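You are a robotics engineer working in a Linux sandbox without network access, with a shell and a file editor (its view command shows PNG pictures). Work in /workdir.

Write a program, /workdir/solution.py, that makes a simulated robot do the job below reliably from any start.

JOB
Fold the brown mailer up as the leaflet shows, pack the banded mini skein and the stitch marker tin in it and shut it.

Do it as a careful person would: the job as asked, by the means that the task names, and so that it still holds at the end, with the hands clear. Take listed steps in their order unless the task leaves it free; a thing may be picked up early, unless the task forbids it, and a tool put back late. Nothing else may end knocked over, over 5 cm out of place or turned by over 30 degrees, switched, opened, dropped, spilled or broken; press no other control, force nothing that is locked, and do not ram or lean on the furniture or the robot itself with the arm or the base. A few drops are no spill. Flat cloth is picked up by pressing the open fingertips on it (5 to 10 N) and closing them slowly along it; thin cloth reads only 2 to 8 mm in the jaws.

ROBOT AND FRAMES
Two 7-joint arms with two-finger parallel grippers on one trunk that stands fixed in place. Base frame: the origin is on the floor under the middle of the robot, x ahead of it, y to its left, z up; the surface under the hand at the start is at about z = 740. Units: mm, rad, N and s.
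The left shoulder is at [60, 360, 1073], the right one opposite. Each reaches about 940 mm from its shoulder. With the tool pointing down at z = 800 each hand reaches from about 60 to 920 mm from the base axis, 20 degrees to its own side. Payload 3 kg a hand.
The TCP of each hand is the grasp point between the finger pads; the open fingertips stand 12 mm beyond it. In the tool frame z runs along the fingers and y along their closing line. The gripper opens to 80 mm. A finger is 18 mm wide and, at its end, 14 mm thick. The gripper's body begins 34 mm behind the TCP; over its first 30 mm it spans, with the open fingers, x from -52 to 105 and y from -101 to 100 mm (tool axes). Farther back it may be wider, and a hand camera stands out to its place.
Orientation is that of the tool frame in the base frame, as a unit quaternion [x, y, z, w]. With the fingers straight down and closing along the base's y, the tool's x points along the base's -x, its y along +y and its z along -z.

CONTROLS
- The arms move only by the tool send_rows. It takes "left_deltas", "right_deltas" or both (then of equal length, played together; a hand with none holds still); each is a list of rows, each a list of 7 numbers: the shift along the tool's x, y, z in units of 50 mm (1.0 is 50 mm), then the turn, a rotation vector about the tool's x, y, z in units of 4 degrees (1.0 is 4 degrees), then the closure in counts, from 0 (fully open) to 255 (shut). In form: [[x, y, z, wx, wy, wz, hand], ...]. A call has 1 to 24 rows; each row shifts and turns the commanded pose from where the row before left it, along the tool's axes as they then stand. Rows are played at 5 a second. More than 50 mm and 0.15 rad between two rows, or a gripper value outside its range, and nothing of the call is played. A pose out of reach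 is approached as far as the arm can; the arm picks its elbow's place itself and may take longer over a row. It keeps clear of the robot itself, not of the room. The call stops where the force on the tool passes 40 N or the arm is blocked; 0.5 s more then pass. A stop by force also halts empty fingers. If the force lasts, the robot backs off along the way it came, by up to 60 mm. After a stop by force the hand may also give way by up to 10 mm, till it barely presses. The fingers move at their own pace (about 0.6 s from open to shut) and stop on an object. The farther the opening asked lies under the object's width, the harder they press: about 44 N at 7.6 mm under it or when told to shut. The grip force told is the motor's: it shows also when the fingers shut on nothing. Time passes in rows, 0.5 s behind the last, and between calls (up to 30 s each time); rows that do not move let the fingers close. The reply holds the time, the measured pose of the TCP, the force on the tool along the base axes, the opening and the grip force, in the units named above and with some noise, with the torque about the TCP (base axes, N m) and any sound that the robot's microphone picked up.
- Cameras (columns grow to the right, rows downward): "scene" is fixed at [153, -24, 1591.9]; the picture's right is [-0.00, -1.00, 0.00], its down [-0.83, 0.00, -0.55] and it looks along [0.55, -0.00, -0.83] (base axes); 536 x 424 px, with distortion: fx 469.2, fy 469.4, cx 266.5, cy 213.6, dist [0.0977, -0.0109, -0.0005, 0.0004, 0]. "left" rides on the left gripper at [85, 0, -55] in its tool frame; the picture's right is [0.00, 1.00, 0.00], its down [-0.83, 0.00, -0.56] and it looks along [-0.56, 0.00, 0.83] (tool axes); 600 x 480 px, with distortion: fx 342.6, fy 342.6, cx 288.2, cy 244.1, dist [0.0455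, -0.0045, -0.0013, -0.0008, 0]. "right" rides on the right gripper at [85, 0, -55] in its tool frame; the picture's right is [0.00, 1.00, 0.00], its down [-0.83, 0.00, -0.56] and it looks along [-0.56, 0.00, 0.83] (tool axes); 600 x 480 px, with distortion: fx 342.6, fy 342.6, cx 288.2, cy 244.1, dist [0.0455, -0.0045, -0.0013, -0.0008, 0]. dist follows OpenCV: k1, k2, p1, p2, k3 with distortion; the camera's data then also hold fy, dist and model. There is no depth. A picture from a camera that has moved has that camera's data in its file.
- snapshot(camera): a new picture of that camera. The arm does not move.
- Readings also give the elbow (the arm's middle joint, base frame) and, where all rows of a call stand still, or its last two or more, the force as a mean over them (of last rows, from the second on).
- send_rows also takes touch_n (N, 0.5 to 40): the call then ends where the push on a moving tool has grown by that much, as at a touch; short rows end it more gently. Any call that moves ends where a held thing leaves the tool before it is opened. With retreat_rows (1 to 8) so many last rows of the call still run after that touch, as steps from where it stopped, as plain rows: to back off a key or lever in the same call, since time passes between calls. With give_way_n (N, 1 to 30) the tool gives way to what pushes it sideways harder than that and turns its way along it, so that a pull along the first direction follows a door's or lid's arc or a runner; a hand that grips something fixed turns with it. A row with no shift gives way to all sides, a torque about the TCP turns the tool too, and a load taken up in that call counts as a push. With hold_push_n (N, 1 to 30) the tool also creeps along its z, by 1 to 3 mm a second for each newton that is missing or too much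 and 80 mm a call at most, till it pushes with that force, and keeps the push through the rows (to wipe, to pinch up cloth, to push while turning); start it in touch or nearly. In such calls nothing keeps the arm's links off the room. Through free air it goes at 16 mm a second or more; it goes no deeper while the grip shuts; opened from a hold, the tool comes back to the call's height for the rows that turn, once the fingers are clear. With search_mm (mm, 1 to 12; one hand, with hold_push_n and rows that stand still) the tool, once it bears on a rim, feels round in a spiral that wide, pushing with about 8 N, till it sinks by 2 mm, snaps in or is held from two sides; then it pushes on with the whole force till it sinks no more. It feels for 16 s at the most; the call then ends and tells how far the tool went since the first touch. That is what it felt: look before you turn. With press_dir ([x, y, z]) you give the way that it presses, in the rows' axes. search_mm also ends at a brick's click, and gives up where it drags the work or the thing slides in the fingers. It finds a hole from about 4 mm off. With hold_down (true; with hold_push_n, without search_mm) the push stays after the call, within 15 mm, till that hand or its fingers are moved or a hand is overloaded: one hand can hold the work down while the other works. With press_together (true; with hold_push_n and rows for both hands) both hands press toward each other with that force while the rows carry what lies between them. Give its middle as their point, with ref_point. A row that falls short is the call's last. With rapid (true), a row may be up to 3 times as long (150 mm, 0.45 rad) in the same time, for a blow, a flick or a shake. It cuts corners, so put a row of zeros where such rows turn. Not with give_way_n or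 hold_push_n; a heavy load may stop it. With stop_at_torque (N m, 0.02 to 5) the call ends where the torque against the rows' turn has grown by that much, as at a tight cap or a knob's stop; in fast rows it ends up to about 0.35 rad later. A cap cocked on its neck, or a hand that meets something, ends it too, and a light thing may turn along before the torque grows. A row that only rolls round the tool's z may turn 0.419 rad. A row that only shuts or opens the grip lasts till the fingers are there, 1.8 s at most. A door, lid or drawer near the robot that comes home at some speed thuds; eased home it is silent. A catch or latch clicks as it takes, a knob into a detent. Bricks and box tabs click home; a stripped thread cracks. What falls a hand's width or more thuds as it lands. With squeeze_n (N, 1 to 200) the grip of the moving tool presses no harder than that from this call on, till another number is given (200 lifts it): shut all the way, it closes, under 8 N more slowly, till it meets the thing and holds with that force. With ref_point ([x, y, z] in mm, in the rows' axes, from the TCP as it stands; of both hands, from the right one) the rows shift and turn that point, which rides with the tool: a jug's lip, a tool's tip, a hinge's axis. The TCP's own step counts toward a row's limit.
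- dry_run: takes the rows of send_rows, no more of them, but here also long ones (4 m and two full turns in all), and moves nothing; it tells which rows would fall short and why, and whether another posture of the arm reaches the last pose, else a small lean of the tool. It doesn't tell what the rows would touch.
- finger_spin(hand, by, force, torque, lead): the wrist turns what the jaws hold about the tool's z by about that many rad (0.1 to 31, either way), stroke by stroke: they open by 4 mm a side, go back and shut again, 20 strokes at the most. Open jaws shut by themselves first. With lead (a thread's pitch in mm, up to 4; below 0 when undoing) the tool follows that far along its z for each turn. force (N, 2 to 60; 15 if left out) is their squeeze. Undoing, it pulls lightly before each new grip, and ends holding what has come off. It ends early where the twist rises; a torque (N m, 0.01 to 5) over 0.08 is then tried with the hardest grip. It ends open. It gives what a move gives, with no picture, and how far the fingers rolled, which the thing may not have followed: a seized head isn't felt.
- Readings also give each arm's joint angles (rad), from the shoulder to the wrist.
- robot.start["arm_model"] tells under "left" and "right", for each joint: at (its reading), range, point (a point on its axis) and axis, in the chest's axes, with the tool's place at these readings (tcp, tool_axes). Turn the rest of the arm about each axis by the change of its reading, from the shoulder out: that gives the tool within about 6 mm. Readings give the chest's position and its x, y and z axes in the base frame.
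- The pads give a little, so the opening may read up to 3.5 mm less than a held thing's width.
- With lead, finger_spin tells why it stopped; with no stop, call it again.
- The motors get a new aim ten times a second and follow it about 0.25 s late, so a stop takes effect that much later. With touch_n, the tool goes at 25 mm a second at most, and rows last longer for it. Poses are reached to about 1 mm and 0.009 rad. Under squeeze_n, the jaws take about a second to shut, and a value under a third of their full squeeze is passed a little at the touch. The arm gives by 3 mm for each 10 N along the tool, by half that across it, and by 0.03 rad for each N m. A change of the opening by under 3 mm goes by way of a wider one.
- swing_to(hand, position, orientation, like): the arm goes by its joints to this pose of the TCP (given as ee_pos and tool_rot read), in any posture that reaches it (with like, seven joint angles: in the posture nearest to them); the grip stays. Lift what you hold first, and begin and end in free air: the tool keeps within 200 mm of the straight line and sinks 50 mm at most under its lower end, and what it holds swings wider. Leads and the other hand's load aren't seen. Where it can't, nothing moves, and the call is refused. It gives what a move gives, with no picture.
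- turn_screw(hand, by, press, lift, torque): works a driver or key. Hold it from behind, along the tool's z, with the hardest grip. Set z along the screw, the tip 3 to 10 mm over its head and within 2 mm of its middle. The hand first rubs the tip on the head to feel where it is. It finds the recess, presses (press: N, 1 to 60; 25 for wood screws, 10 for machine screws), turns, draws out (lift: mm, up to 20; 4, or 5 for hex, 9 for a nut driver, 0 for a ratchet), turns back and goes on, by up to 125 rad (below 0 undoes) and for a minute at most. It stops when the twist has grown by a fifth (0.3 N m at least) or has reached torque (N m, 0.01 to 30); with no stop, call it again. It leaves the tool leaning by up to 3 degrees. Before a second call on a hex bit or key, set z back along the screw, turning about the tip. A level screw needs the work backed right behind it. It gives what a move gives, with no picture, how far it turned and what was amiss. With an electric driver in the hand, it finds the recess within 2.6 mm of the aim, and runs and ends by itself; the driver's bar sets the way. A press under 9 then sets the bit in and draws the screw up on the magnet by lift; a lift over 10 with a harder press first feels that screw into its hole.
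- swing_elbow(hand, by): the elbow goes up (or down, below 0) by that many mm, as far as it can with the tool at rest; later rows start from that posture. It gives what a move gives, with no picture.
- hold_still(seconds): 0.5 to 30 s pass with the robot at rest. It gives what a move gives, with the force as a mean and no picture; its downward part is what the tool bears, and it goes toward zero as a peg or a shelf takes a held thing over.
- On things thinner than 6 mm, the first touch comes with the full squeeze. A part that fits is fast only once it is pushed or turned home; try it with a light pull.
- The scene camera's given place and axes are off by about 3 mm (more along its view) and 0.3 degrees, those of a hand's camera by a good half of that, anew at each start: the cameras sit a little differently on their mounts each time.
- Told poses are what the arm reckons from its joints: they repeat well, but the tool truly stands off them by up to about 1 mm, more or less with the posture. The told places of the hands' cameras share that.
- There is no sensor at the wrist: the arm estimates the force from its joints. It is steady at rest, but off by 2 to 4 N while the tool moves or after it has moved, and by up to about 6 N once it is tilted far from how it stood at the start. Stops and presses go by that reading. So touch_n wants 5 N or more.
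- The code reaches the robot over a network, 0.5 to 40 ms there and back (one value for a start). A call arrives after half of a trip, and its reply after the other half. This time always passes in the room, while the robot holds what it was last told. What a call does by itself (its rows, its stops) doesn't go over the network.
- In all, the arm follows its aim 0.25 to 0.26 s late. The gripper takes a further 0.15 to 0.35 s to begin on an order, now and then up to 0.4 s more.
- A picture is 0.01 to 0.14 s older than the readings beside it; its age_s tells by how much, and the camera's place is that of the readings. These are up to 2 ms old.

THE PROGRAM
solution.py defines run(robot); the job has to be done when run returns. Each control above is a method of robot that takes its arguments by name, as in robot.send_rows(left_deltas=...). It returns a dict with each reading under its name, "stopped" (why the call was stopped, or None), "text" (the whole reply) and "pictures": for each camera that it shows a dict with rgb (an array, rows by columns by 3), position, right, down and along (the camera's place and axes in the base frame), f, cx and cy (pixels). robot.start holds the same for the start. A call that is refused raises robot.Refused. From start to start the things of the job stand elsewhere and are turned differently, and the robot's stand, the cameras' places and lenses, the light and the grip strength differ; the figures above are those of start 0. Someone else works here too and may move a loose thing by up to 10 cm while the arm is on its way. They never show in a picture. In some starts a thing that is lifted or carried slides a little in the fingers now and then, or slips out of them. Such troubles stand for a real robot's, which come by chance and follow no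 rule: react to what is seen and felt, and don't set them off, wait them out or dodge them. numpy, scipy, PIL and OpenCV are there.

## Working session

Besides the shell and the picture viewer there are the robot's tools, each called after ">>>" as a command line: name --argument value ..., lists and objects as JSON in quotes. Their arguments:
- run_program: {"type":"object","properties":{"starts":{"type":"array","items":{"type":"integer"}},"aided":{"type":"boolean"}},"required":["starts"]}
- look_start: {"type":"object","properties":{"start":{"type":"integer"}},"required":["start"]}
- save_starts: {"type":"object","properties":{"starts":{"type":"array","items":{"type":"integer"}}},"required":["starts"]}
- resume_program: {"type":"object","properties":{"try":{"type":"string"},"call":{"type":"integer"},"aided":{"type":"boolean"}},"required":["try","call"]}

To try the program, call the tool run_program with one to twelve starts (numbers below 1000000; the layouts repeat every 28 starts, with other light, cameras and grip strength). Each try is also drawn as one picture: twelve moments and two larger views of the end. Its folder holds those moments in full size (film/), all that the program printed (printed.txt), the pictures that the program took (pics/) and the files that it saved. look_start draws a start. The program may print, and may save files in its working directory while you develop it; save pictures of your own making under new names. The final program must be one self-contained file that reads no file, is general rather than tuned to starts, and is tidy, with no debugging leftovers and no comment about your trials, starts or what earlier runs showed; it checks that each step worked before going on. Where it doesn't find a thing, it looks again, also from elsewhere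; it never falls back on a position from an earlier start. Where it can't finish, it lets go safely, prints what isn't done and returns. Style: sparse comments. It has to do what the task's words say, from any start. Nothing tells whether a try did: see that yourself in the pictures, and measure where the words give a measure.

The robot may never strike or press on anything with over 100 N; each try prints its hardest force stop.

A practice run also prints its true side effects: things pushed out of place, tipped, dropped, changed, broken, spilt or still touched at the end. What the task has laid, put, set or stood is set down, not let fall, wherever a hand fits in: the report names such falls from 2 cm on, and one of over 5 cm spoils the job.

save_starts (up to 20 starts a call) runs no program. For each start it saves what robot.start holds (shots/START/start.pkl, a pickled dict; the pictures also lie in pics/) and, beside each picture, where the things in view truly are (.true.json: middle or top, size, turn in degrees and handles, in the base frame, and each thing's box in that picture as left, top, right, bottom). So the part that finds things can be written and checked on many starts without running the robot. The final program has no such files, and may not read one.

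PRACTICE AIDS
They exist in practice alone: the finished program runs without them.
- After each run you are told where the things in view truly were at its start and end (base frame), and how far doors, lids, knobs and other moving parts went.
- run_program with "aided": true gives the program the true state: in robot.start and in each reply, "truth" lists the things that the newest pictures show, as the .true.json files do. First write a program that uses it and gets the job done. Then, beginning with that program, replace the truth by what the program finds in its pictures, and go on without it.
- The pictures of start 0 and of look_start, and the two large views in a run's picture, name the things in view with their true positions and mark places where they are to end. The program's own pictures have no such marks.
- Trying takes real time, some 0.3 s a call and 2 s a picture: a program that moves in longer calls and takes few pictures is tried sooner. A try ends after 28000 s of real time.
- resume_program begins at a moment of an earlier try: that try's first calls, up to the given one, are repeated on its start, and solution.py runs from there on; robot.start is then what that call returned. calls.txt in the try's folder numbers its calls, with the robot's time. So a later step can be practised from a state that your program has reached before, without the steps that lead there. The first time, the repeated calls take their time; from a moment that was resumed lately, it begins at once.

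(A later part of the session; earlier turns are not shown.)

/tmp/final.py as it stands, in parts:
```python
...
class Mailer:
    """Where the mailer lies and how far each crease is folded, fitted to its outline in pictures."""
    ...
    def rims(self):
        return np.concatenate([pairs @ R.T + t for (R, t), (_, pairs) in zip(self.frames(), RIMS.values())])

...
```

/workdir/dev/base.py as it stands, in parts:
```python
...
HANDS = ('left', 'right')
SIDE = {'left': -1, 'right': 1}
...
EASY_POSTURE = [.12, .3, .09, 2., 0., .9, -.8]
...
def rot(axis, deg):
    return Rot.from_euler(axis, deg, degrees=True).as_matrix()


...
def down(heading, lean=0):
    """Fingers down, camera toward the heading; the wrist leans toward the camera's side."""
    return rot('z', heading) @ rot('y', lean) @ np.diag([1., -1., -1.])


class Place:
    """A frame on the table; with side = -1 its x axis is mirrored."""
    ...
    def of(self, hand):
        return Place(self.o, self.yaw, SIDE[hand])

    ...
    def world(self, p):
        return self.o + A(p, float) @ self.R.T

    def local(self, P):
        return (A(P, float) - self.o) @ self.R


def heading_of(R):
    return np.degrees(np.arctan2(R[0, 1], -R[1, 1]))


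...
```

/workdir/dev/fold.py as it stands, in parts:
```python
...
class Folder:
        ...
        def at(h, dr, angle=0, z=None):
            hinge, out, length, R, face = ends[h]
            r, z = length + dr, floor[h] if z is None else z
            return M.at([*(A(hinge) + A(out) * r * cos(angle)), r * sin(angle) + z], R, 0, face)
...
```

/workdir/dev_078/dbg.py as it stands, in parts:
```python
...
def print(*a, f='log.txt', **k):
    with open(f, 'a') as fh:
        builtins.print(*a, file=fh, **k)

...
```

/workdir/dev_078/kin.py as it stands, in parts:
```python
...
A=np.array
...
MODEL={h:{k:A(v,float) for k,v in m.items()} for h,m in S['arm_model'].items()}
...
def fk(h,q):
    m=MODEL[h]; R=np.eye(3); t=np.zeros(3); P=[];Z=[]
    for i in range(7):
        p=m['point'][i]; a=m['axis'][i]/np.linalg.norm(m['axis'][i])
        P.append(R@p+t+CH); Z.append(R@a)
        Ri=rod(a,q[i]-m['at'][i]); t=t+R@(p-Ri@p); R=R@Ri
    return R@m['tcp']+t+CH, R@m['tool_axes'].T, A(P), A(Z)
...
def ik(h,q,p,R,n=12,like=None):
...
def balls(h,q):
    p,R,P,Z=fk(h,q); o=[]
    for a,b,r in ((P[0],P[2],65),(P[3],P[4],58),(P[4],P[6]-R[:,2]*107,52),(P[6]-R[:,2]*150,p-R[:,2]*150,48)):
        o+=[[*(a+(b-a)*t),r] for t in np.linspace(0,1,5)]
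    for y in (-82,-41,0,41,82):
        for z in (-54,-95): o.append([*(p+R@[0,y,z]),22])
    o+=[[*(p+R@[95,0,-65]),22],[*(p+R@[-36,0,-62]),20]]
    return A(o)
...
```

```bash
cd /workdir/dev; cat > t1.py <<'E'
from env import *
import kin
np.set_printoptions(precision=2)
lo,hi=kin.MODEL['left']['range'].T; LIKE=A([-.3,.6,1.,2.3,-2.,.9,.6]); E=A(EASY_POSTURE)
box=Mailer(x=0,y=0,z=0,yaw=0,back=88,front=90,tuck=16,**{h+' '+k:90 for h in HANDS for k in('outer','top','inner','front ear','back ear')}).rims()[:,0]
for h in HANDS:
 for x,y in ((480,-130),(500,-50),(500,-250),(530,-150)):
  for hd,end in ((-22,1),(158,1),(-22,-1),(158,-1)):
    M=Place([x,y,740],-98,end); hold=rot('x',40)@rot('y',9)@down(hd)
    if (hd==-22)!=(end==SIDE[h]): continue
    p,R,_=M.at([-5,13,70],hold); level=down(heading_of(R)); b=M.of(h).world([250,-80,195])
    qa,e0,_=kin.ik(h,E,b,level,60,E); r=M.of(h).world(eval(sys.argv[1])); qb,e1,_=kin.ik(h,LIKE,r,R,60,LIKE)
    q=qb
    for t in np.linspace(0,1,10): q,e2,_=kin.ik(h,q,r+(p-r)*t,R)
    d=999; dev=0
    for t in np.linspace(0,1,20):
        qq=qa+(qb-qa)*t; B=np.vstack([kin.balls(h,qq),[*kin.fk(h,qq)[0],90]]); d=min(d,(np.linalg.norm(M.local(B[:,:3])[:,None]-box,axis=2).min(1)-B[:,3]).min()); dev=max(dev,np.linalg.norm(B[-1,:3]-(b+(r-b)*t)))
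    print(h[0],x,y,hd,'e %.0f %.0f %.0f'%(e0,e1,e2),q,'m %.2f %.2f clr %.0f dev %.0f'%(np.minimum(qb-lo,hi-qb).min(),np.minimum(q-lo,hi-q).min(),d,dev))
E
python3 t1.py "[10,-55,215]"
```

```text
l 480 -130 158 e 0 0 0 [ 0.13  0.92  0.94  1.93 -1.8   1.14  0.04] m 0.90 0.81 clr -5 dev 81
l 480 -130 -22 e 0 0 0 [-0.03  0.95  0.98  2.01 -2.08  0.84  0.89] m 0.78 0.78 clr -16 dev 85
l 500 -50 158 e 0 0 0 [-0.09  0.84  0.98  2.11 -1.89  1.07  0.06] m 0.71 0.89 clr -12 dev 89
l 500 -50 -22 e 0 0 0 [-0.29  0.93  1.04  2.16 -2.2   0.8   0.88] m 0.62 0.67 clr -30 dev 109
l 500 -250 158 e 0 0 0 [ 0.42  1.15  0.91  1.44 -1.75  1.23 -0.14] m 0.85 0.57 clr 12 dev 59
l 500 -250 -22 e 0 0 0 [ 0.26  1.14  0.94  1.58 -1.95  0.89  0.71] m 0.88 0.58 clr -3 dev 70
l 530 -150 158 e 0 0 0 [ 0.16  1.    0.91  1.76 -1.8   1.12 -0.07] m 1.03 0.72 clr 1 dev 71
l 530 -150 -22 e 0 0 0 [ 0.01  1.03  0.95  1.83 -2.04  0.8   0.77] m 0.94 0.70 clr -12 dev 77
r 480 -130 -22 e 0 0 0 [-0.15  0.37  0.61  2.47 -2.31  0.51  1.48] m 0.32 0.55 clr -33 dev 81
r 480 -130 158 e 0 0 0 [-0.03  0.37  0.6   2.47 -1.78  0.74  0.37] m 0.31 0.57 clr -9 dev 52
r 500 -50 -22 e 0 0 0 [-0.56  0.92  1.16  2.37 -2.2   1.    1.03] m 0.45 0.66 clr -31 dev 173
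r 500 -50 158 e 0 0 0 [-0.06  0.57  0.78  2.27 -1.7   0.94  0.27] m 0.54 0.76 clr 0 dev 46
r 500 -250 -22 e 0 0 0 [ 0.2   0.27  0.03  2.47 -2.85  0.33  1.96] m 0.35 0.01 clr -43 dev 87
r 500 -250 158 e 0 0 0 [-0.23  0.29  0.48  2.55 -2.09  0.58  0.43] m 0.18 0.49 clr -13 dev 51
r 530 -150 -22 e 0 0 0 [-0.28  0.46  0.64  2.36 -2.34  0.48  1.37] m 0.44 0.53 clr -31 dev 74
r 530 -150 158 e 0 0 0 [-0.16  0.45  0.63  2.37 -1.84  0.74  0.28] m 0.40 0.66 clr -5 dev 44
```

```bash
cd /workdir/dev; ls; wc -l base.py view.py model.py fold.py lid.py scene.py plan.py pack.py job.py; cat pack.py
```

```text
ast.py_
base.py
clr.py
dbg.py
e1.py
e2.py
e3.py
e4.py
e5.py
e6.py
e_side.py
ed.py
ed1.py
ed2.py
env.py
env2.py
env3.py
feas.pkl
feasA.pkl
feasB.pkl
fin.py
final.sh
fold.py
geo.py
job.py
joints.py
k1.py
k2.py
k3.py
k4.py
k5.py
kin.py
lay.py
leaf.pkl
leaf.py
lf2.py
lf3.py
lg.sh
lid.py
lidlog.sh
log.sh
logs.sh
lt.py
maps.py
mk.sh
model.py
mont.py
pack.py
pk.py
pk2.py
pk3.py
pk4.py
pk5.py
pk6.py
pk7.py
plan.py
scene.py
sk.py
sk2.py
sk3.py
sk4.py
sv.py
t1.py
t_plan.py
t_rec.py
t_tab.py
tab.py
tk.py
unused.py
view.py
vis0.py
  296 base.py
   92 view.py
  178 model.py
  242 fold.py
  118 lid.py
  130 scene.py
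  108 plan.py
   95 pack.py
  356 job.py
 1615 total


# Choosing how to take the skein and the tin

WIDTH = {'skein': 35, 'tin': 48}
BODY = {'skein': corners((-38, 0, 38), (0,), (-17,)), 'tin': A([(0, 0, -17.)])}
HAND = np.vstack([corners((-20, 20), np.linspace(-102, 102, 7), (-34, -118)),
                  corners((-45, 45), (-45, 45), (-120, -200)), [(-52, 0, -44), (98, 0, -48), (114, 0, -68)]])
FOREARM = A([(0, 0, -55)] + [(105 * cos(t), 105 * sin(t), -35) for t in range(0, 360, 45)])
OPEN_BOX = [((0, 0, 0), (110, 70, 85)), ((0, 75, 110), (165, 50, 65)), ((0, 75, 150), (110, 50, 105))]


def arm_points(h, pose):
    """Points of the fingertips (the first eight), the hand and the forearm."""
    p, R, gap = pose
    fingers = corners((-9, 9), (-gap / 2 - 17, -gap / 2 - 3, gap / 2 + 3, gap / 2 + 17), (TIP,))
    elbow = (wrist(h, pose) + SHOULDER[h]) / 2 + UP * .4 * np.sqrt(over(720 ** 2, stretch(h, pose) ** 2))
    return np.vstack([p + np.vstack([fingers, HAND]) @ R.T] + [q + FOREARM for q in np.linspace(wrist(h, pose), elbow, 7)])


def grips(name, packing):
    """Ways to take a thing, as fingertips, rotation and opening in its own frame, each with a cost."""
    if name == 'tin':
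        return [(0, A([0, 0, -8. if packing else -12]), down(heading), 62) for heading in range(0, 360, 15)]
    by_an_end = itertools.product((34,), (0, 15, 25, 35), (0, -10, 10), (0, -20, 20, -35, 35))
    holds = [(36, 22, 0, 0)] if packing else [(0, 0, 0, 0), *by_an_end]
    out = []
    for (off, lean, roll, skew), end, camera in itertools.product(holds, (0, 180), (0, 180)):
        if lean < 25 or not camera:
            gap = 49 + .5 * abs(skew)
            tips = [-off, 0, -14 + 9 * sin(lean) + (gap / 2 + 9) * abs(sin(roll))]
            R = rot('z', end + skew) @ rot('x', roll) @ rot('y', -lean) @ down(camera)
            out.append((.1 * off + .1 * lean + 2 * abs(roll) + .3 * abs(skew), rot('z', end) @ tips, R, gap))
    return out


class Chooser:
    """Chooses how to take the skein or the tin, and where to put it by."""

    def __init__(self, plan, things, bad_grips, box):
        self.plan, self.table, self.things, self.bad_grips, self.box = plan, plan.table, things, bad_grips, box

    def awkward(self, name, h, pose, box=None):
        points, reach, roll = arm_points(h, pose), stretch(h, pose), abs(twist(h, pose))
        far = max(reach, stretch(h, (pose[0] + UP * (290 if box else 0), pose[1])))
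        cost = (.02 * abs(reach - 480) + .3 * over(far, 690) + 10 * over(far, 712) + over(270, reach)
                + .02 * roll + 3 * over(roll, 140)
                + 2 * over(8, self.table.room(points)).max() + .1 * over(SIDE[h] * pose[0][1], 0))
        low = points[points[:, 2] < TABLE + 48] * [1, 1, 0] + UP * TABLE
        cost += 3 * over(20, self.table.room(low)).max()
        cost += 15 * sum(np.linalg.norm(p - pose[0]) < 25 and np.trace(R.T @ pose[1]) > 2.75 for p, R, _ in self.bad_grips)
        for other, T in self.things.items():
            if other != name:
                apart = np.linalg.norm(points[:8, None, :2] - T.world(BODY[other])[:, :2], axis=2)
                cost += 3 * over(WIDTH[other] / 2 + 10, apart).max()
        if box:
            local = box.local(points)
            for middle, half in OPEN_BOX:
                cost += 3 * over((A(half) - np.abs(local - middle)).min(1), 0).max()
        return cost

    def picks(self, name, T, packing=False):
        box = self.box or packing and self.plan.work
        return sorted(((cost + self.awkward(name, h, T.at(*grip), box), h, grip)
                       for h in HANDS for cost, *grip in grips(name, packing)), key=lambda c: c[0])

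    def clearance(self, name, places):
        """How well the thing would lie out of the way, and on the table, at these places."""
        t, points = self.table, A([T.world(BODY[name]) for T in places])
        gaps = [sample(self.plan.free, t.pixel(points)), t.room(points) + 10, t.margin(points) - 10,
                sample(t.bare, t.pixel(points)) + 10]
        gaps += [np.linalg.norm(points - p, axis=2) - 45
                 for other, T in self.things.items() if other != name for p in T.world(BODY[other])]
        return A(gaps).min(2) - WIDTH[name] / 2

    def badly_placed(self, name):
        T = self.things[name]
        return self.clearance(name, [T])[0, 0] < 10 or self.picks(name, T, True)[0][0] > 30

    def parking(self, name):
        T, (_, h, grip) = self.things[name], self.picks(name, self.things[name])[0]
        spots = grid((550, 50), 560, 16, T.o[2]).reshape(-1, 3)
        reach = np.linalg.norm((spots - SHOULDER[h])[:, :2], axis=1)
        spots = spots[(self.table.margin(spots) > 30) & (np.abs(reach - 540) < 280)]
        places = [Place(p, yaw) for p in spots for yaw in T.yaw + np.arange(0, 360, 45 if name == 'skein' else 90)]
        gaps = self.clearance(name, places)
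        costs = (4 * over(20, gaps.min(0)) + .2 * over(50, gaps).sum(0)
                 + [.05 * np.linalg.norm(P.o - T.o) + .03 * abs(wrap(P.yaw - T.yaw)) for P in places])
        best = np.inf, None
        for i in np.argsort(costs):
            cost = costs[i] + (self.awkward(name, h, places[i].at(*grip), self.box) if costs[i] < best[0] else 0)
            if cost < best[0]:
                later = over(self.picks(name, places[i], True)[0][0], 15)
                best = min(best, (cost + later, places[i]), key=lambda c: c[0])
        return h, grip, best[1]
```

```bash
cd /workdir/dev; cat base.py; cat job.py
```

```text
"""Folds the brown mailer, packs the skein and the tin in it and shuts it.

Lengths are in mm and angles in degrees. The mailer's own frame has its origin under the middle of its base,
with x toward its right side and y toward its lid.
"""
import itertools
import re
from contextlib import suppress
from functools import partial

import numpy as np
import cv2
from scipy.optimize import least_squares
from scipy.spatial.transform import Rotation as Rot

A = np.array
UP = A([0., 0., 1.])
HANDS = ('left', 'right')
SIDE = {'left': -1, 'right': 1}
OTHER = {'left': 'right', 'right': 'left'}
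SHOULDER = {'left': A([60, 360, 1073.]), 'right': A([60, -360, 1073.])}
TIP, TABLE = 12., 740.
EASY_POSTURE = [.12, .3, .09, 2., 0., .9, -.8]


class Trouble(Exception):
    pass


def unit(v):
    v = A(v, float)
    return v / np.linalg.norm(v)


def rot(axis, deg):
    return Rot.from_euler(axis, deg, degrees=True).as_matrix()


def sin(deg):
    return np.sin(np.radians(deg))


def cos(deg):
    return np.cos(np.radians(deg))


def wrap(deg):
    return (deg + 180) % 360 - 180


def over(value, limit):
    return np.maximum(A(value) - limit, 0)


def ramp(value, low, high):
    return np.clip((value - low) / (high - low), 0, 1)


def corners(*spans):
    return A(list(itertools.product(*spans)), float)


def grid(centre, half, step, z):
    """Points of a level square; rows run along x and columns along y."""
    d = np.arange(-half, half + step / 2, step)
    return np.stack(np.broadcast_arrays(centre[0] + d[:, None], centre[1] + d, float(z)), -1)


# Moving the arms

def down(heading, lean=0):
    """Fingers down, camera toward the heading; the wrist leans toward the camera's side."""
    return rot('z', heading) @ rot('y', lean) @ np.diag([1., -1., -1.])


class Place:
    """A frame on the table; with side = -1 its x axis is mirrored."""

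    def __init__(self, origin, yaw, side=1):
        self.o, self.yaw, self.side = A(origin, float), yaw, side
        self.R = rot('z', yaw) @ np.diag([side, 1., 1.])

    def of(self, hand):
        return Place(self.o, self.yaw, SIDE[hand])

    def at(self, p, R, gap=None, ref=(0, 0, TIP)):
        """The hand pose that puts the tool point ref at p."""
        tcp = self.o + self.R @ (A(p, float) - R @ A(ref, float))
        return tcp, self.R @ R @ np.diag([1., self.side, 1.]), gap

    def world(self, p):
        return self.o + A(p, float) @ self.R.T

    def local(self, P):
        return (A(P, float) - self.o) @ self.R


def heading_of(R):
    return np.degrees(np.arctan2(R[0, 1], -R[1, 1]))


def twist(h, pose):
    """How far the wrist is rolled from the middle of its range, which ends at about 160 degrees."""
    x, y, _ = pose[0] - SHOULDER[h]
    return wrap(heading_of(pose[1]) - np.degrees(np.arctan2(y, x)) + 134 * SIDE[h])


def wrist(h, pose):
    """Where the forearm ends, behind the hand and beside its axis."""
    p, R = pose[:2]
    return p + R @ (88 * unit((SHOULDER[h] - p) @ R * [1, 1, 0]) - 207 * UP)


def stretch(h, pose):
    """The distance from the shoulder to the wrist, which can be from about 220 to 718."""
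    return np.linalg.norm(wrist(h, pose) - SHOULDER[h])


class Mirrored:
    """The robot as seen in a mirror along its middle, for work on its left side."""
    FLIPS = {'deltas': [1, -1, 1, -1, 1, -1, 1], 'tool_rot': [-1, 1, -1, 1], 'orientation': [-1, 1, -1, 1],
             **dict.fromkeys(('ee_pos', 'elbow', 'position', 'press_dir', 'wrist_force', 'mean force'), [1, -1, 1])}

    def __init__(self, robot, readings):
        self.robot, self.Refused, self.start = robot, robot.Refused, self.flip(readings)

    def __getattr__(self, name):
        return lambda **args: self.flip(getattr(self.robot, name)(**self.flip(args)))

    def flip(self, values):
        out = {}
        for key, value in values.items():
            hand, _, rest = key.partition('_')
            kind, key = (rest, OTHER[hand] + '_' + rest) if hand in HANDS else (key, key)
            if kind == 'deltas':
                value = [[v * f for v, f in zip(row, self.FLIPS[kind])] for row in value]
            elif kind in self.FLIPS:
                value = (A(value) * self.FLIPS[kind]).tolist()
            elif kind in ('hand', 'camera'):
                value = OTHER[value]
            elif kind == 'pictures':
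                vectors = 'position', 'right', 'down', 'along'
                value = {OTHER.get(name, name): {**shot, **{k: A(shot[k]) * [1, -1, 1] for k in vectors}}
                         for name, shot in value.items()}
            out[key] = value
        return out


class Arms:
    def __init__(self, robot):
        self.robot = robot
        self.last = robot.start
        self.gap = {h: float(robot.start[h + '_width']) for h in HANDS}
        self.aim = {h: self.pose(h) for h in HANDS}
        self.clicks = 0

    def pose(self, h):
        return A(self.last[h + '_ee_pos'], float), Rot.from_quat(self.last[h + '_tool_rot']).as_matrix()

    def point(self, h, ref=(0, 0, TIP)):
        p, R = self.pose(h)
        return p + R @ A(ref, float)

    def force(self, h):
        return A(self.last.get(h + '_mean force', self.last[h + '_wrist_force']), float)

    def width(self, h):
        return self.last[h + '_width']

    def note(self, reply):
        self.last = reply
        self.clicks += str(reply.get('heard')).count('click')

    def wait(self, seconds):
        self.note(self.robot.hold_still(seconds=seconds))

    def move(self, h, *poses, **opts):
        return self.play({h: poses}, **opts)

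    def shift(self, h, by, gap=None, **opts):
        p, R = self.aim[h]
        return self.move(h, (p + by, R, gap), **opts)

    def sync(self, h):
        self.aim[h] = (self.pose(h)[0], self.aim[h][1])

    def true_up(self, *hands):
        """In free air the measured pose tells the commanded one, which shifts where the arm falls a little short."""
        if any(np.linalg.norm(self.pose(h)[0] - self.aim[h][0]) > 1.5 for h in hands):
            self.wait(.5)
            for h in hands:
                self.sync(h)

    def leave(self, h, *poses, **opts):
        self.move(h, *poses, **opts)
        self.true_up(h)

    def feel_table(self, h):
        """Lowers the fingertips from just above the table and tells at what height they meet it."""
        self.shift(h, UP * (TABLE - 4.5 - self.point(h)[2]), step=.4, touch_n=6)
        reached = self.point(h)[2] - TABLE
        height = reached if reached > -2 else .2
        self.move(h, (self.pose(h)[0] + UP * (height + 1.5 - reached), self.aim[h][1], None), step=2)
        self.sync(h)
        return height

    def settle(self, h):
        """Brings the arm into its easy posture, with the hand where it is."""
        p, R = self.aim[h]
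        with suppress(self.robot.Refused):
            self.note(self.robot.swing_to(hand=h, position=p.tolist(), orientation=Rot.from_matrix(R).as_quat().tolist(),
                                          like=EASY_POSTURE))

    def travel(self, goals, height=0, **opts):
        """Goes up, across at no less than that height of the fingertips, and down, turning each wrist within its range."""
        paths = {}
        for h, (p, R, gap) in goals.items():
            p0, R0 = self.aim[h]
            a, b = (A([*q[:2], max(q[2], TABLE + TIP + height)]) for q in (p0, p))
            turn, about = heading_of(R) - heading_of(R0), twist(h, (p, R)) - twist(h, (p0, R0))
            turn = about + wrap(turn - about)
            lean = Rot.from_matrix((rot('z', turn) @ R0).T @ R).as_rotvec()
            paths[h] = [(a + (b - a) * t, rot('z', turn * t) @ R0 @ Rot.from_rotvec(lean * t).as_matrix(),
                         gap if t else None) for t in np.linspace(0, 1, 4)] + [(p, R, gap)]
        self.play(paths, **opts)
        self.true_up(*goals)

    def stand(self, goals, height=0):
        """Travels to poses in free air and settles there, and also on the way if the arms get no farther."""
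        for _ in range(2):
            try:
                return self.travel(goals, height)
            except Trouble:
                pass
            finally:
                for h in goals:
                    self.settle(h)

    def snapshot(self, h):
        return self.robot.snapshot(camera=h)['pictures'][h], self.last

    def jaws(self, h, gap, **opts):
        self.move(h, *[(*self.aim[h], gap)] * 2, **opts)
        return self.width(h)

    def play(self, paths, step=40., turn=8.4, carry=False, **opts):
        """Moves the hands through their lists of (position, rotation, gap); tells whether a touch ended it."""
        rows = self.subdivide(paths, step, turn)
        while rows:
            part, rows, before = rows[:24], rows[24:], dict(self.aim)
            deltas = {h + '_deltas': [self.row(h, *r[h]) for r in part] for h in paths}
            self.note(self.robot.send_rows(**deltas, **opts))
            why = self.last['stopped'] or ''
            short = [v for k, v in self.last.items() if 'out of reach' in k]
            if 'as much as was asked' in why and not short:
                for h in paths:
                    self.aim[h] = self.nearest(h, [before[h]] + [r[h][:2] for r in part])
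                return True
            if not (why or short):
                continue
            for h in HANDS if why else paths:
                self.aim[h] = self.pose(h)
            if 'touch_n' in opts and 'force on the tool' in why:
                return True
            if short or carry or 'left the tool' not in why:
                raise Trouble(why or 'out of reach: %s' % short[0])
            done = re.search(r'row (\d+)', why)
            rest = (part[int(done[1]):] if done else []) + rows or part[-1:]
            rows = self.subdivide({h: [r[h] for r in rest] for h in paths}, step, turn)
        return False

    def subdivide(self, paths, step, turn):
        now = {h: (*self.aim[h], self.gap[h]) for h in paths}
        rows = []
        for goals in zip(*paths.values()):
            legs = {h: (p - now[h][0], Rot.from_matrix(now[h][1].T @ R).as_rotvec(), now[h][2] if g is None else g)
                    for h, (p, R, g) in zip(paths, goals)}
            size = max(max(np.linalg.norm(d) / step, np.degrees(np.linalg.norm(w)) / turn) for d, w, _ in legs.values())
            n = max(1, int(np.ceil(size - 1e-6)))
            rows += [{h: (now[h][0] + d * k / n, now[h][1] @ Rot.from_rotvec(w * k / n).as_matrix(), g)
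                      for h, (d, w, g) in legs.items()} for k in range(1, n + 1)]
            now = rows[-1]
        return rows

    def row(self, h, p, R, gap):
        p0, R0 = self.aim[h]
        self.aim[h], self.gap[h] = (p, R), gap
        turn = np.degrees(Rot.from_matrix(R0.T @ R).as_rotvec())
        return [*map(float, R0.T @ (p - p0) / 50), *map(float, turn / 4), int(np.clip(round(255 - gap * 255 / 80), 0, 255))]

    def nearest(self, h, line):
        here, spots = self.pose(h)[0], []
        for (a, _), (b, R) in zip(line, line[1:]):
            t = np.clip((here - a) @ (b - a) / max((b - a) @ (b - a), 1e-9), 0, 1)
            spots.append((a + t * (b - a), R))
        return min(spots, key=lambda s: np.linalg.norm(s[0] - here))


# The job

class Job:
    def __init__(self, robot):
        self.a, self.cameras = Arms(robot), {h: Camera() for h in HANDS}
        self.mailer = self.plan = self.seen = self.load = self.task = self.aim = None
        self.things, self.mirror, self.let_in, self.lid_home, self.bad_grips = {}, 1, set(), False, []

    @property
    def M(self):
        return self.mailer.place()

    def chooser(self, box=None):
        return Chooser(self.plan, self.things, self.bad_grips, box)

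    def views(self, *hands, zoom=1):
        return [View(*self.a.snapshot(h), self.cameras[h], zoom) for h in hands or HANDS]

    def overview(self):
        """Yields ever more pictures of the table from high above."""
        a, shots = self.a, []
        for stops in ([(690, 80, 250), (410, 115, 285)], [(560, 320, 240), (560, -180, 240)]):
            for x, y, apart in stops:
                between = Place([x, self.mirror * y, TABLE], 0)
                a.travel({h: between.at([0, -SIDE[h] * apart, 380], down(180, -11), 80) for h in HANDS}, 280)
                shots += [(h, a.snapshot(h)) for h in HANDS]
            for h in () if self.plan else HANDS:
                self.cameras[h].white = colour_cast([s[0]['rgb'] for k, s in shots if k == h])
            yield [View(*s, self.cameras[h]) for h, s in shots]

    def survey(self):
        for views in self.overview():
            self.mailer, self.things = find_blank(views), {name: T for name in WIDTH if (T := find_thing(name, views))}
            if self.mailer and len(self.things) == 2:
                break
        else:
            raise Trouble('the flat mailer, the skein or the tin is not in sight')
        middle = self.M.world(grid(PIVOT, 70, 7, 3))
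        for camera in self.cameras.values():
            seen = np.concatenate([v.sample(v.tan, middle)[v.sample(v.clear, middle) > .99]
                                   for v in views if v.camera is camera])
            camera.card *= np.median(seen) / .14 if len(seen) > 20 else 1
        self.plan = Plan(Table(views, self.mailer, self.things), self.M, (1, -1) if self.mirror > 0 else (1,))
        if self.plan.work.side < 0:
            self.a, self.mirror = Arms(Mirrored(self.a.robot, self.a.last)), -1
            self.cameras = {OTHER[h]: camera for h, camera in self.cameras.items()}
            self.survey()

    def stand_by(self, *hands, outward=10):
        ahead = {h: Place([*SHOULDER[h][:2], TABLE], -outward * SIDE[h]) for h in hands}
        self.a.stand({h: ahead[h].at([380, 0, 290], down(-140 * SIDE[h])) for h in hands}, 280)

    def search(self, name):
        """Looks for a thing that has gone astray; tells whether it lies outside the box."""
        found = next(filter(None, (find_thing(name, views) for views in self.overview())), None)
        if found and (np.abs(self.M.local(found.o)[:2]) < [95, 56]).all():
            self.let_in.add(name)
        elif found:
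            self.things[name] = found
        self.look()
        return name in self.things

    def take(self, name, h, grip, height):
        a, T, (tips, R, gap) = self.a, self.things.pop(name), grip
        self.stand_by(OTHER[h], outward=50)
        self.bad_grips.append(T.at(tips, R))
        a.travel({h: T.at(tips + [0, 0, 55 + 160 * over(0, R[2, 0])], R, 80)}, height)
        seen = find_thing(name, self.views(h), T.o, 150)
        if not seen:
            raise Trouble('the %s is no longer there' % name)
        seen = Place(seen.o, T.yaw + (name == 'skein') * wrap(2 * (seen.yaw - T.yaw)) / 2)
        if np.linalg.norm(seen.o - T.o) > 15 or abs(seen.yaw - T.yaw) > 15:
            self.things[name] = seen
            raise Trouble('the %s was moved' % name)
        a.move(h, seen.at(tips + [0, 0, 30], R, gap))
        if a.move(h, seen.at(tips, R), step=3, touch_n=9):
            raise Trouble('the fingers met something beside the %s' % name)
        a.move(h, *[seen.at(tips - [0, 0, 14 * abs(R[2, 1])], R, 0)] * 7, squeeze_n=20)
        if astray(name, self.views(h, zoom=.4)[0], seen, tips, R) > (20 if name == 'skein' else 10):
            raise Trouble('the %s is not gripped where it should be' % name)
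        self.load = name, h, a.aim[h]
        a.shift(h, UP * 15, step=8, carry=True)
        self.check_load()
        self.bad_grips.pop()

    def check_load(self):
        name, h, _ = self.load
        if not WIDTH[name] * (.2 if name == 'skein' else .85) < self.a.width(h) < WIDTH[name] + 8:
            self.load = None
            raise Trouble('the %s is not in the fingers' % name)

    def set_down(self, p, R, height, spare=20, nudge=0):
        a, (name, h, _) = self.a, self.load
        a.travel({h: (p + UP * 25, R, None)}, height, step=25, carry=True)
        self.check_load()
        a.move(h, (p, R, None), step=3, touch_n=9, carry=True)
        self.load = None
        if np.any(nudge):
            a.shift(h, nudge + UP, step=3)
        a.jaws(h, 0, squeeze_n=1)
        a.jaws(h, WIDTH[name] + spare, squeeze_n=200)
        a.leave(h, (a.aim[h][0] + UP * 25, R, None))

    def headroom(self, h, goal):
        """How high to carry a thing, so that it passes over the standing lid where the way crosses the box."""
        x, y, _ = self.M.local(np.linspace(self.a.aim[h][0], goal, 20)).T
        return 300 if ((np.abs(x) < 200) & (np.abs(y - 60) < 150)).any() else 160

    def put_by(self, name, box=None):
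        h, grip, spot = self.chooser(box).parking(name)
        self.take(name, h, grip, 270 if box else 130)
        self.set_down(*spot.at(*grip)[:2], 270 if box else 42)
        self.things[name] = spot

    def slide(self, way):
        """Cages the flat blank between both hands and slides it as far as they reach; returns the rest of the way."""
        a, (n, pair) = self.a, best_stroke(way)
        if n < 2:
            raise Trouble('the blank is out of reach')

        def cage(*stops, **opts):
            return a.play({h: [notch(W, pair[h], clear, floor[h] + z) for W, clear, z in stops] for h in HANDS}, **opts)
        self.stand_by(*HANDS)
        a.travel({h: notch(way[0], pair[h], 8, 40) for h in HANDS}, 130)
        seen = self.mailer.fit(self.views(zoom=.4), dict(x=5, y=5, yaw=2))
        M, floor = seen.place(), dict.fromkeys(HANDS, 0)
        if seen.share < .6 or np.linalg.norm(M.o - way[0].o) > 15:
            raise Trouble('the blank is not where it was')
        cage((M, 8, 32), (M, 8, 8), step=10)
        cage((M, 8, 4), step=2)
        floor = {h: a.feel_table(h) for h in HANDS}
        cage((M, 8, 1), step=.6)
        cage((M, 1.5, 1), step=3)
        for i in range(1, n, 6):
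            if cage(*[(W, 1.5, 1) for W in way[i:min(i + 6, n)]], step=20, touch_n=20):
                n = 1 + np.argmin([sum(np.linalg.norm(notch(W, pair[h], 1.5, 1)[0] - a.pose(h)[0]) for h in HANDS)
                                   for W in way[:n]])
                a.aim = {h: a.pose(h) for h in HANDS}
                break
            for h in HANDS:
                a.sync(h)
        cage((way[n - 1], 8, 5), (way[n - 1], 8, 60))
        self.mailer = self.mailer.but(pose_of(way[n - 1]))
        return way[n - 1:]

    def bring(self):
        """Clears the way and slides the blank to where the hands reach all round it."""
        self.survey()
        for name in WIDTH:
            if self.chooser().badly_placed(name):
                self.put_by(name)
        way = self.plan.way
        for _ in range(8):
            if len(way) > 1:
                way = self.slide(way)
        self.look()
        if np.linalg.norm(self.M.o - way[-1].o) > 15 or abs(wrap(self.M.yaw - way[-1].yaw)) > 6:
            raise Trouble('the blank did not follow the hands')
        for spot, heading in (([190, 150, 230], 65), ([190, 40, 150], -65)):
            self.a.travel({h: self.M.of(h).at(spot, down(heading), 80) for h in HANDS})
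            self.seen += self.views()
        self.mailer = calibrate(self.mailer, self.seen)

    def look(self, aim=(), hands=HANDS):
        """Looks at the mailer from the side; aim holds what the last moves should have made of it."""
        a, M = self.a, self.M

        def post(h, turn):
            sides = np.arange(np.interp(M.o[0], [380, 500], [25, -20]), 61, 5) + turn
            posts = [M.of(h).at([200 * cos(side), 200 * sin(side), 270 + turn], down(side, 15), 80) for side in sides]
            return next((p for p in posts if stretch(h, p) > 265), posts[-1])
        for turn, stray in ((0, 1), (25, 3), (12, 6)):
            a.stand({h: post(h, turn) for h in hands})
            self.seen = self.views(*hands)
            found = self.mailer.follow(self.seen, dict(aim), stray)
            if found.share > .6:
                self.mailer = found
                return
        raise Trouble('the mailer cannot be made out in the pictures')

    def share_inside(self, name, spot, half):
        points = self.M.world(grid(spot, half, 2, 20))
        within = np.abs(self.M.local(points)[..., 1]) < 50
        return max(np.mean(TINT[name](v.sample(v.rgb, points)) * within) for v in self.seen)

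    def packed(self, name):
        if self.share_inside(name, (0, 0), 80) > .01:
            return True
        return name not in self.things and not self.search(name) and name in self.let_in

    def start_walls(self):
        Folder(self.a).start_walls(self.M, self.mailer['front'], self.mailer['tuck'])

    def walls(self):
        f, raised = Folder(self.a), self.mailer['back'] > 30
        if raised:
            f.prop_front(self.M)
        else:
            f.fold_front(self.M)
            f.pull_back(self.M, self.mailer.place_of('tuck'))
        f.fold_back(self.M, 95 if raised else 156)

    def ears(self, h):
        f, M = Folder(self.a), self.plan.work
        f.hold_front(OTHER[h], self.M, M)
        self.mailer = self.mailer.but(pose_of(M))
        f.fold_ears(h, M)
        f.drop_front(OTHER[h], M)

    def start_sides(self):
        Folder(self.a).start_sides(self.M, {h: self.mailer[h + ' inner'] for h in HANDS})

    def side(self):
        """Locks one more side; one that has sprung open waits until the other holds the back wall up."""
        f, M, m = Folder(self.a), self.plan.work, self.mailer
        sprung = {h: m[h + ' outer'] > 30 and m[h + ' top'] + m[h + ' inner'] > 65
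                  for h in HANDS[::-1] if h not in self.locked}
        h = min(sprung, key=sprung.get)
        if sprung[h] and not self.locked:
            raise Trouble('both sides have sprung open')
        self.aim = dict.fromkeys(('back', h + ' outer', h + ' top', h + ' inner'), 90)
        f.hold_front(OTHER[h], self.M, M, 45)
        self.mailer = m.but(pose_of(M))
        if m[h + ' outer'] < 30:
            f.raise_side(h, M, self.mailer.place_of(h + ' inner'))
        f.roll_side(h, M, not self.locked, m['lid'], sprung[h])
        self.mailer = self.mailer.but({h + ' ' + part: 90 for part in ('outer', 'top', 'inner', 'front ear', 'back ear')})

    @property
    def locked(self):
        return [h for h in HANDS if self.mailer[h + ' outer'] > 75]

    def pack(self, name):
        self.plan.shrink_to(self.M)
        if name not in self.things and not self.search(name):
            raise Trouble('the %s is not in sight' % name)
        a, M = self.a, self.M
        if self.chooser(M).picks(name, self.things[name], True)[0][0] > 30:
            self.put_by(name, M)
        _, h, (tips, R, gap) = self.chooser(M).picks(name, self.things[name], True)[0]
        if name == 'skein':
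            ahead = R[0, 0] * tips[0] < 0
            end, hold = h if ahead else OTHER[h], rot('x', 40) @ rot('y', 9) @ down(-22 if ahead else 158)
            spot, above, back = [-5, 13, 70], [-5, -7, 155], 0
        else:
            # The tin is pushed back, since the tuck flap needs the strip along the front wall.
            end, hold = min(HANDS, key=lambda k: self.share_inside('skein', (SIDE[k] * 65, 0), 40)), tilted(-12)
            spot, above, back = [39, -22, 17], [39, -18, 107], 14
        self.take(name, h, (tips, R, gap), 270)
        beside, level = M.of(h).world([250, -80, 195]), down(heading_of(M.of(end).at(spot, hold)[1]))
        a.travel({h: (beside, level, None)}, self.headroom(h, beside), step=25, carry=True)
        self.look(hands=[OTHER[h]])
        self.stand_by(OTHER[h])
        self.check_load()
        M = self.M.of(end)
        p, R, _ = M.at(spot, hold)
        a.move(h, M.at(above, hold), (p + UP * 25, R, None), step=20, carry=True)
        self.let_in.add(name)
        self.set_down(p, R, 0, 6, M.R @ [0, back, 0])
        a.move(h, M.at(above, hold), (M.of(h).world([170, -90, 280]), level, None))
        a.settle(h)

    @property
    def lid(self):
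        return self.mailer['lid'] + self.mailer['back'] - 90

    def crease(self):
        Closer(self.a).crease(self.M, self.lid, self.mailer['tuck'])

    def lower(self):
        Closer(self.a).lower(self.M, self.lid, self.mailer['left wing'])

    def shut(self):
        tucked = self.lid > 58 and self.mailer['tuck'] > 75
        if self.lid > 42 and not tucked:
            Closer(self.a).reopen(self.M, self.lid, self.mailer['tuck'])
            self.look({'lid': 30})
        self.lid_home = Closer(self.a).tuck_in(self.M, tucked)

    def let_go(self):
        """Sets down what is carried, opens both hands and lifts them clear."""
        a = self.a
        a.aim = {h: a.pose(h) for h in HANDS}
        if self.load:
            with suppress(Trouble):
                self.check_load()
                _, h, (p, R) = self.load
                self.set_down(p, R, self.headroom(h, p))
        self.load = None
        for h in HANDS:
            with suppress(Trouble):
                a.jaws(h, min(a.width(h) + 24, 80), squeeze_n=200)
        for h in HANDS * 2:
            p, R = a.aim[h]
            if p[2] < TABLE + 270:
                p = p - 70 * R[:, 2]
                with suppress(Trouble):
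                    a.leave(h, (p, R, None), (A([*p[:2], TABLE + 290]), R, None), step=15)

    def tried(self, action):
        try:
            action()
            return True
        except Trouble as trouble:
            print('Hitch:', trouble)
            self.let_go()
            return False

    def steps(self):
        """Yields what is to be done, how, the crease angles that it should leave, and the test of it."""
        def past(angle, *creases):
            return lambda: all(self.mailer[c] > angle for c in creases)
        ears = {h: (h + ' front ear', h + ' back ear') for h in HANDS}
        yield 'lifting the front and back', self.start_walls, {'front': 20, 'tuck': 20}, past(LIFTED, 'front', 'tuck')
        yield ('folding the front and back', self.walls,
               {'front': 89, 'back': 80, 'lid': -8, 'tuck': 15, **dict.fromkeys(sum(ears.values(), ()), -13)},
               past(68, 'front', 'back'))
        for h in HANDS[::-1]:
            yield ('folding the ears in', partial(self.ears, h), {'back': 70, **dict(zip(ears[h], (93, 84)))},
                   past(68, *ears[h]))
        yield ('lifting the sides', self.start_sides, {'left inner': 17, 'right inner': 17},
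               past(LIFTED, 'left inner', 'right inner'))
        yield 'locking the first side', self.side, {}, lambda: self.locked
        yield 'locking the second side', self.side, {}, lambda: len(self.locked) == 2
        for name in WIDTH:
            yield 'packing the ' + name, partial(self.pack, name), {}, partial(self.packed, name)
        yield ('creasing the flaps of the lid', self.crease, {'tuck': 56, 'right wing': 92},
               lambda: self.mailer['tuck'] > 42 and self.mailer['right wing'] > 75)
        yield ('lowering the lid', self.lower, {'lid': 32, 'left wing': 92},
               lambda: self.lid > 15 and self.mailer['left wing'] > 75)
        yield 'shutting the lid', self.shut, {'lid': 94, 'tuck': 86}, lambda: self.lid_home and self.lid > 85

    def work(self):
        self.task = 'laying the blank out'
        if not any(self.tried(self.bring) for _ in range(6)):
            raise Trouble('it failed six times')
        for self.task, action, self.aim, done in self.steps():
            for _ in range(6):
                self.tried(action)
                self.look(self.aim)
                if done():
                    break
            else:
                raise Trouble('it failed six times')


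def run(robot):
    job = Job(robot)
    try:
        job.work()
        print('The mailer is folded, packed and shut.')
    except (Trouble, robot.Refused) as trouble:
        job.let_go()
        print('Not done: %s and all that follows it (%s).' % (job.task, trouble))
```

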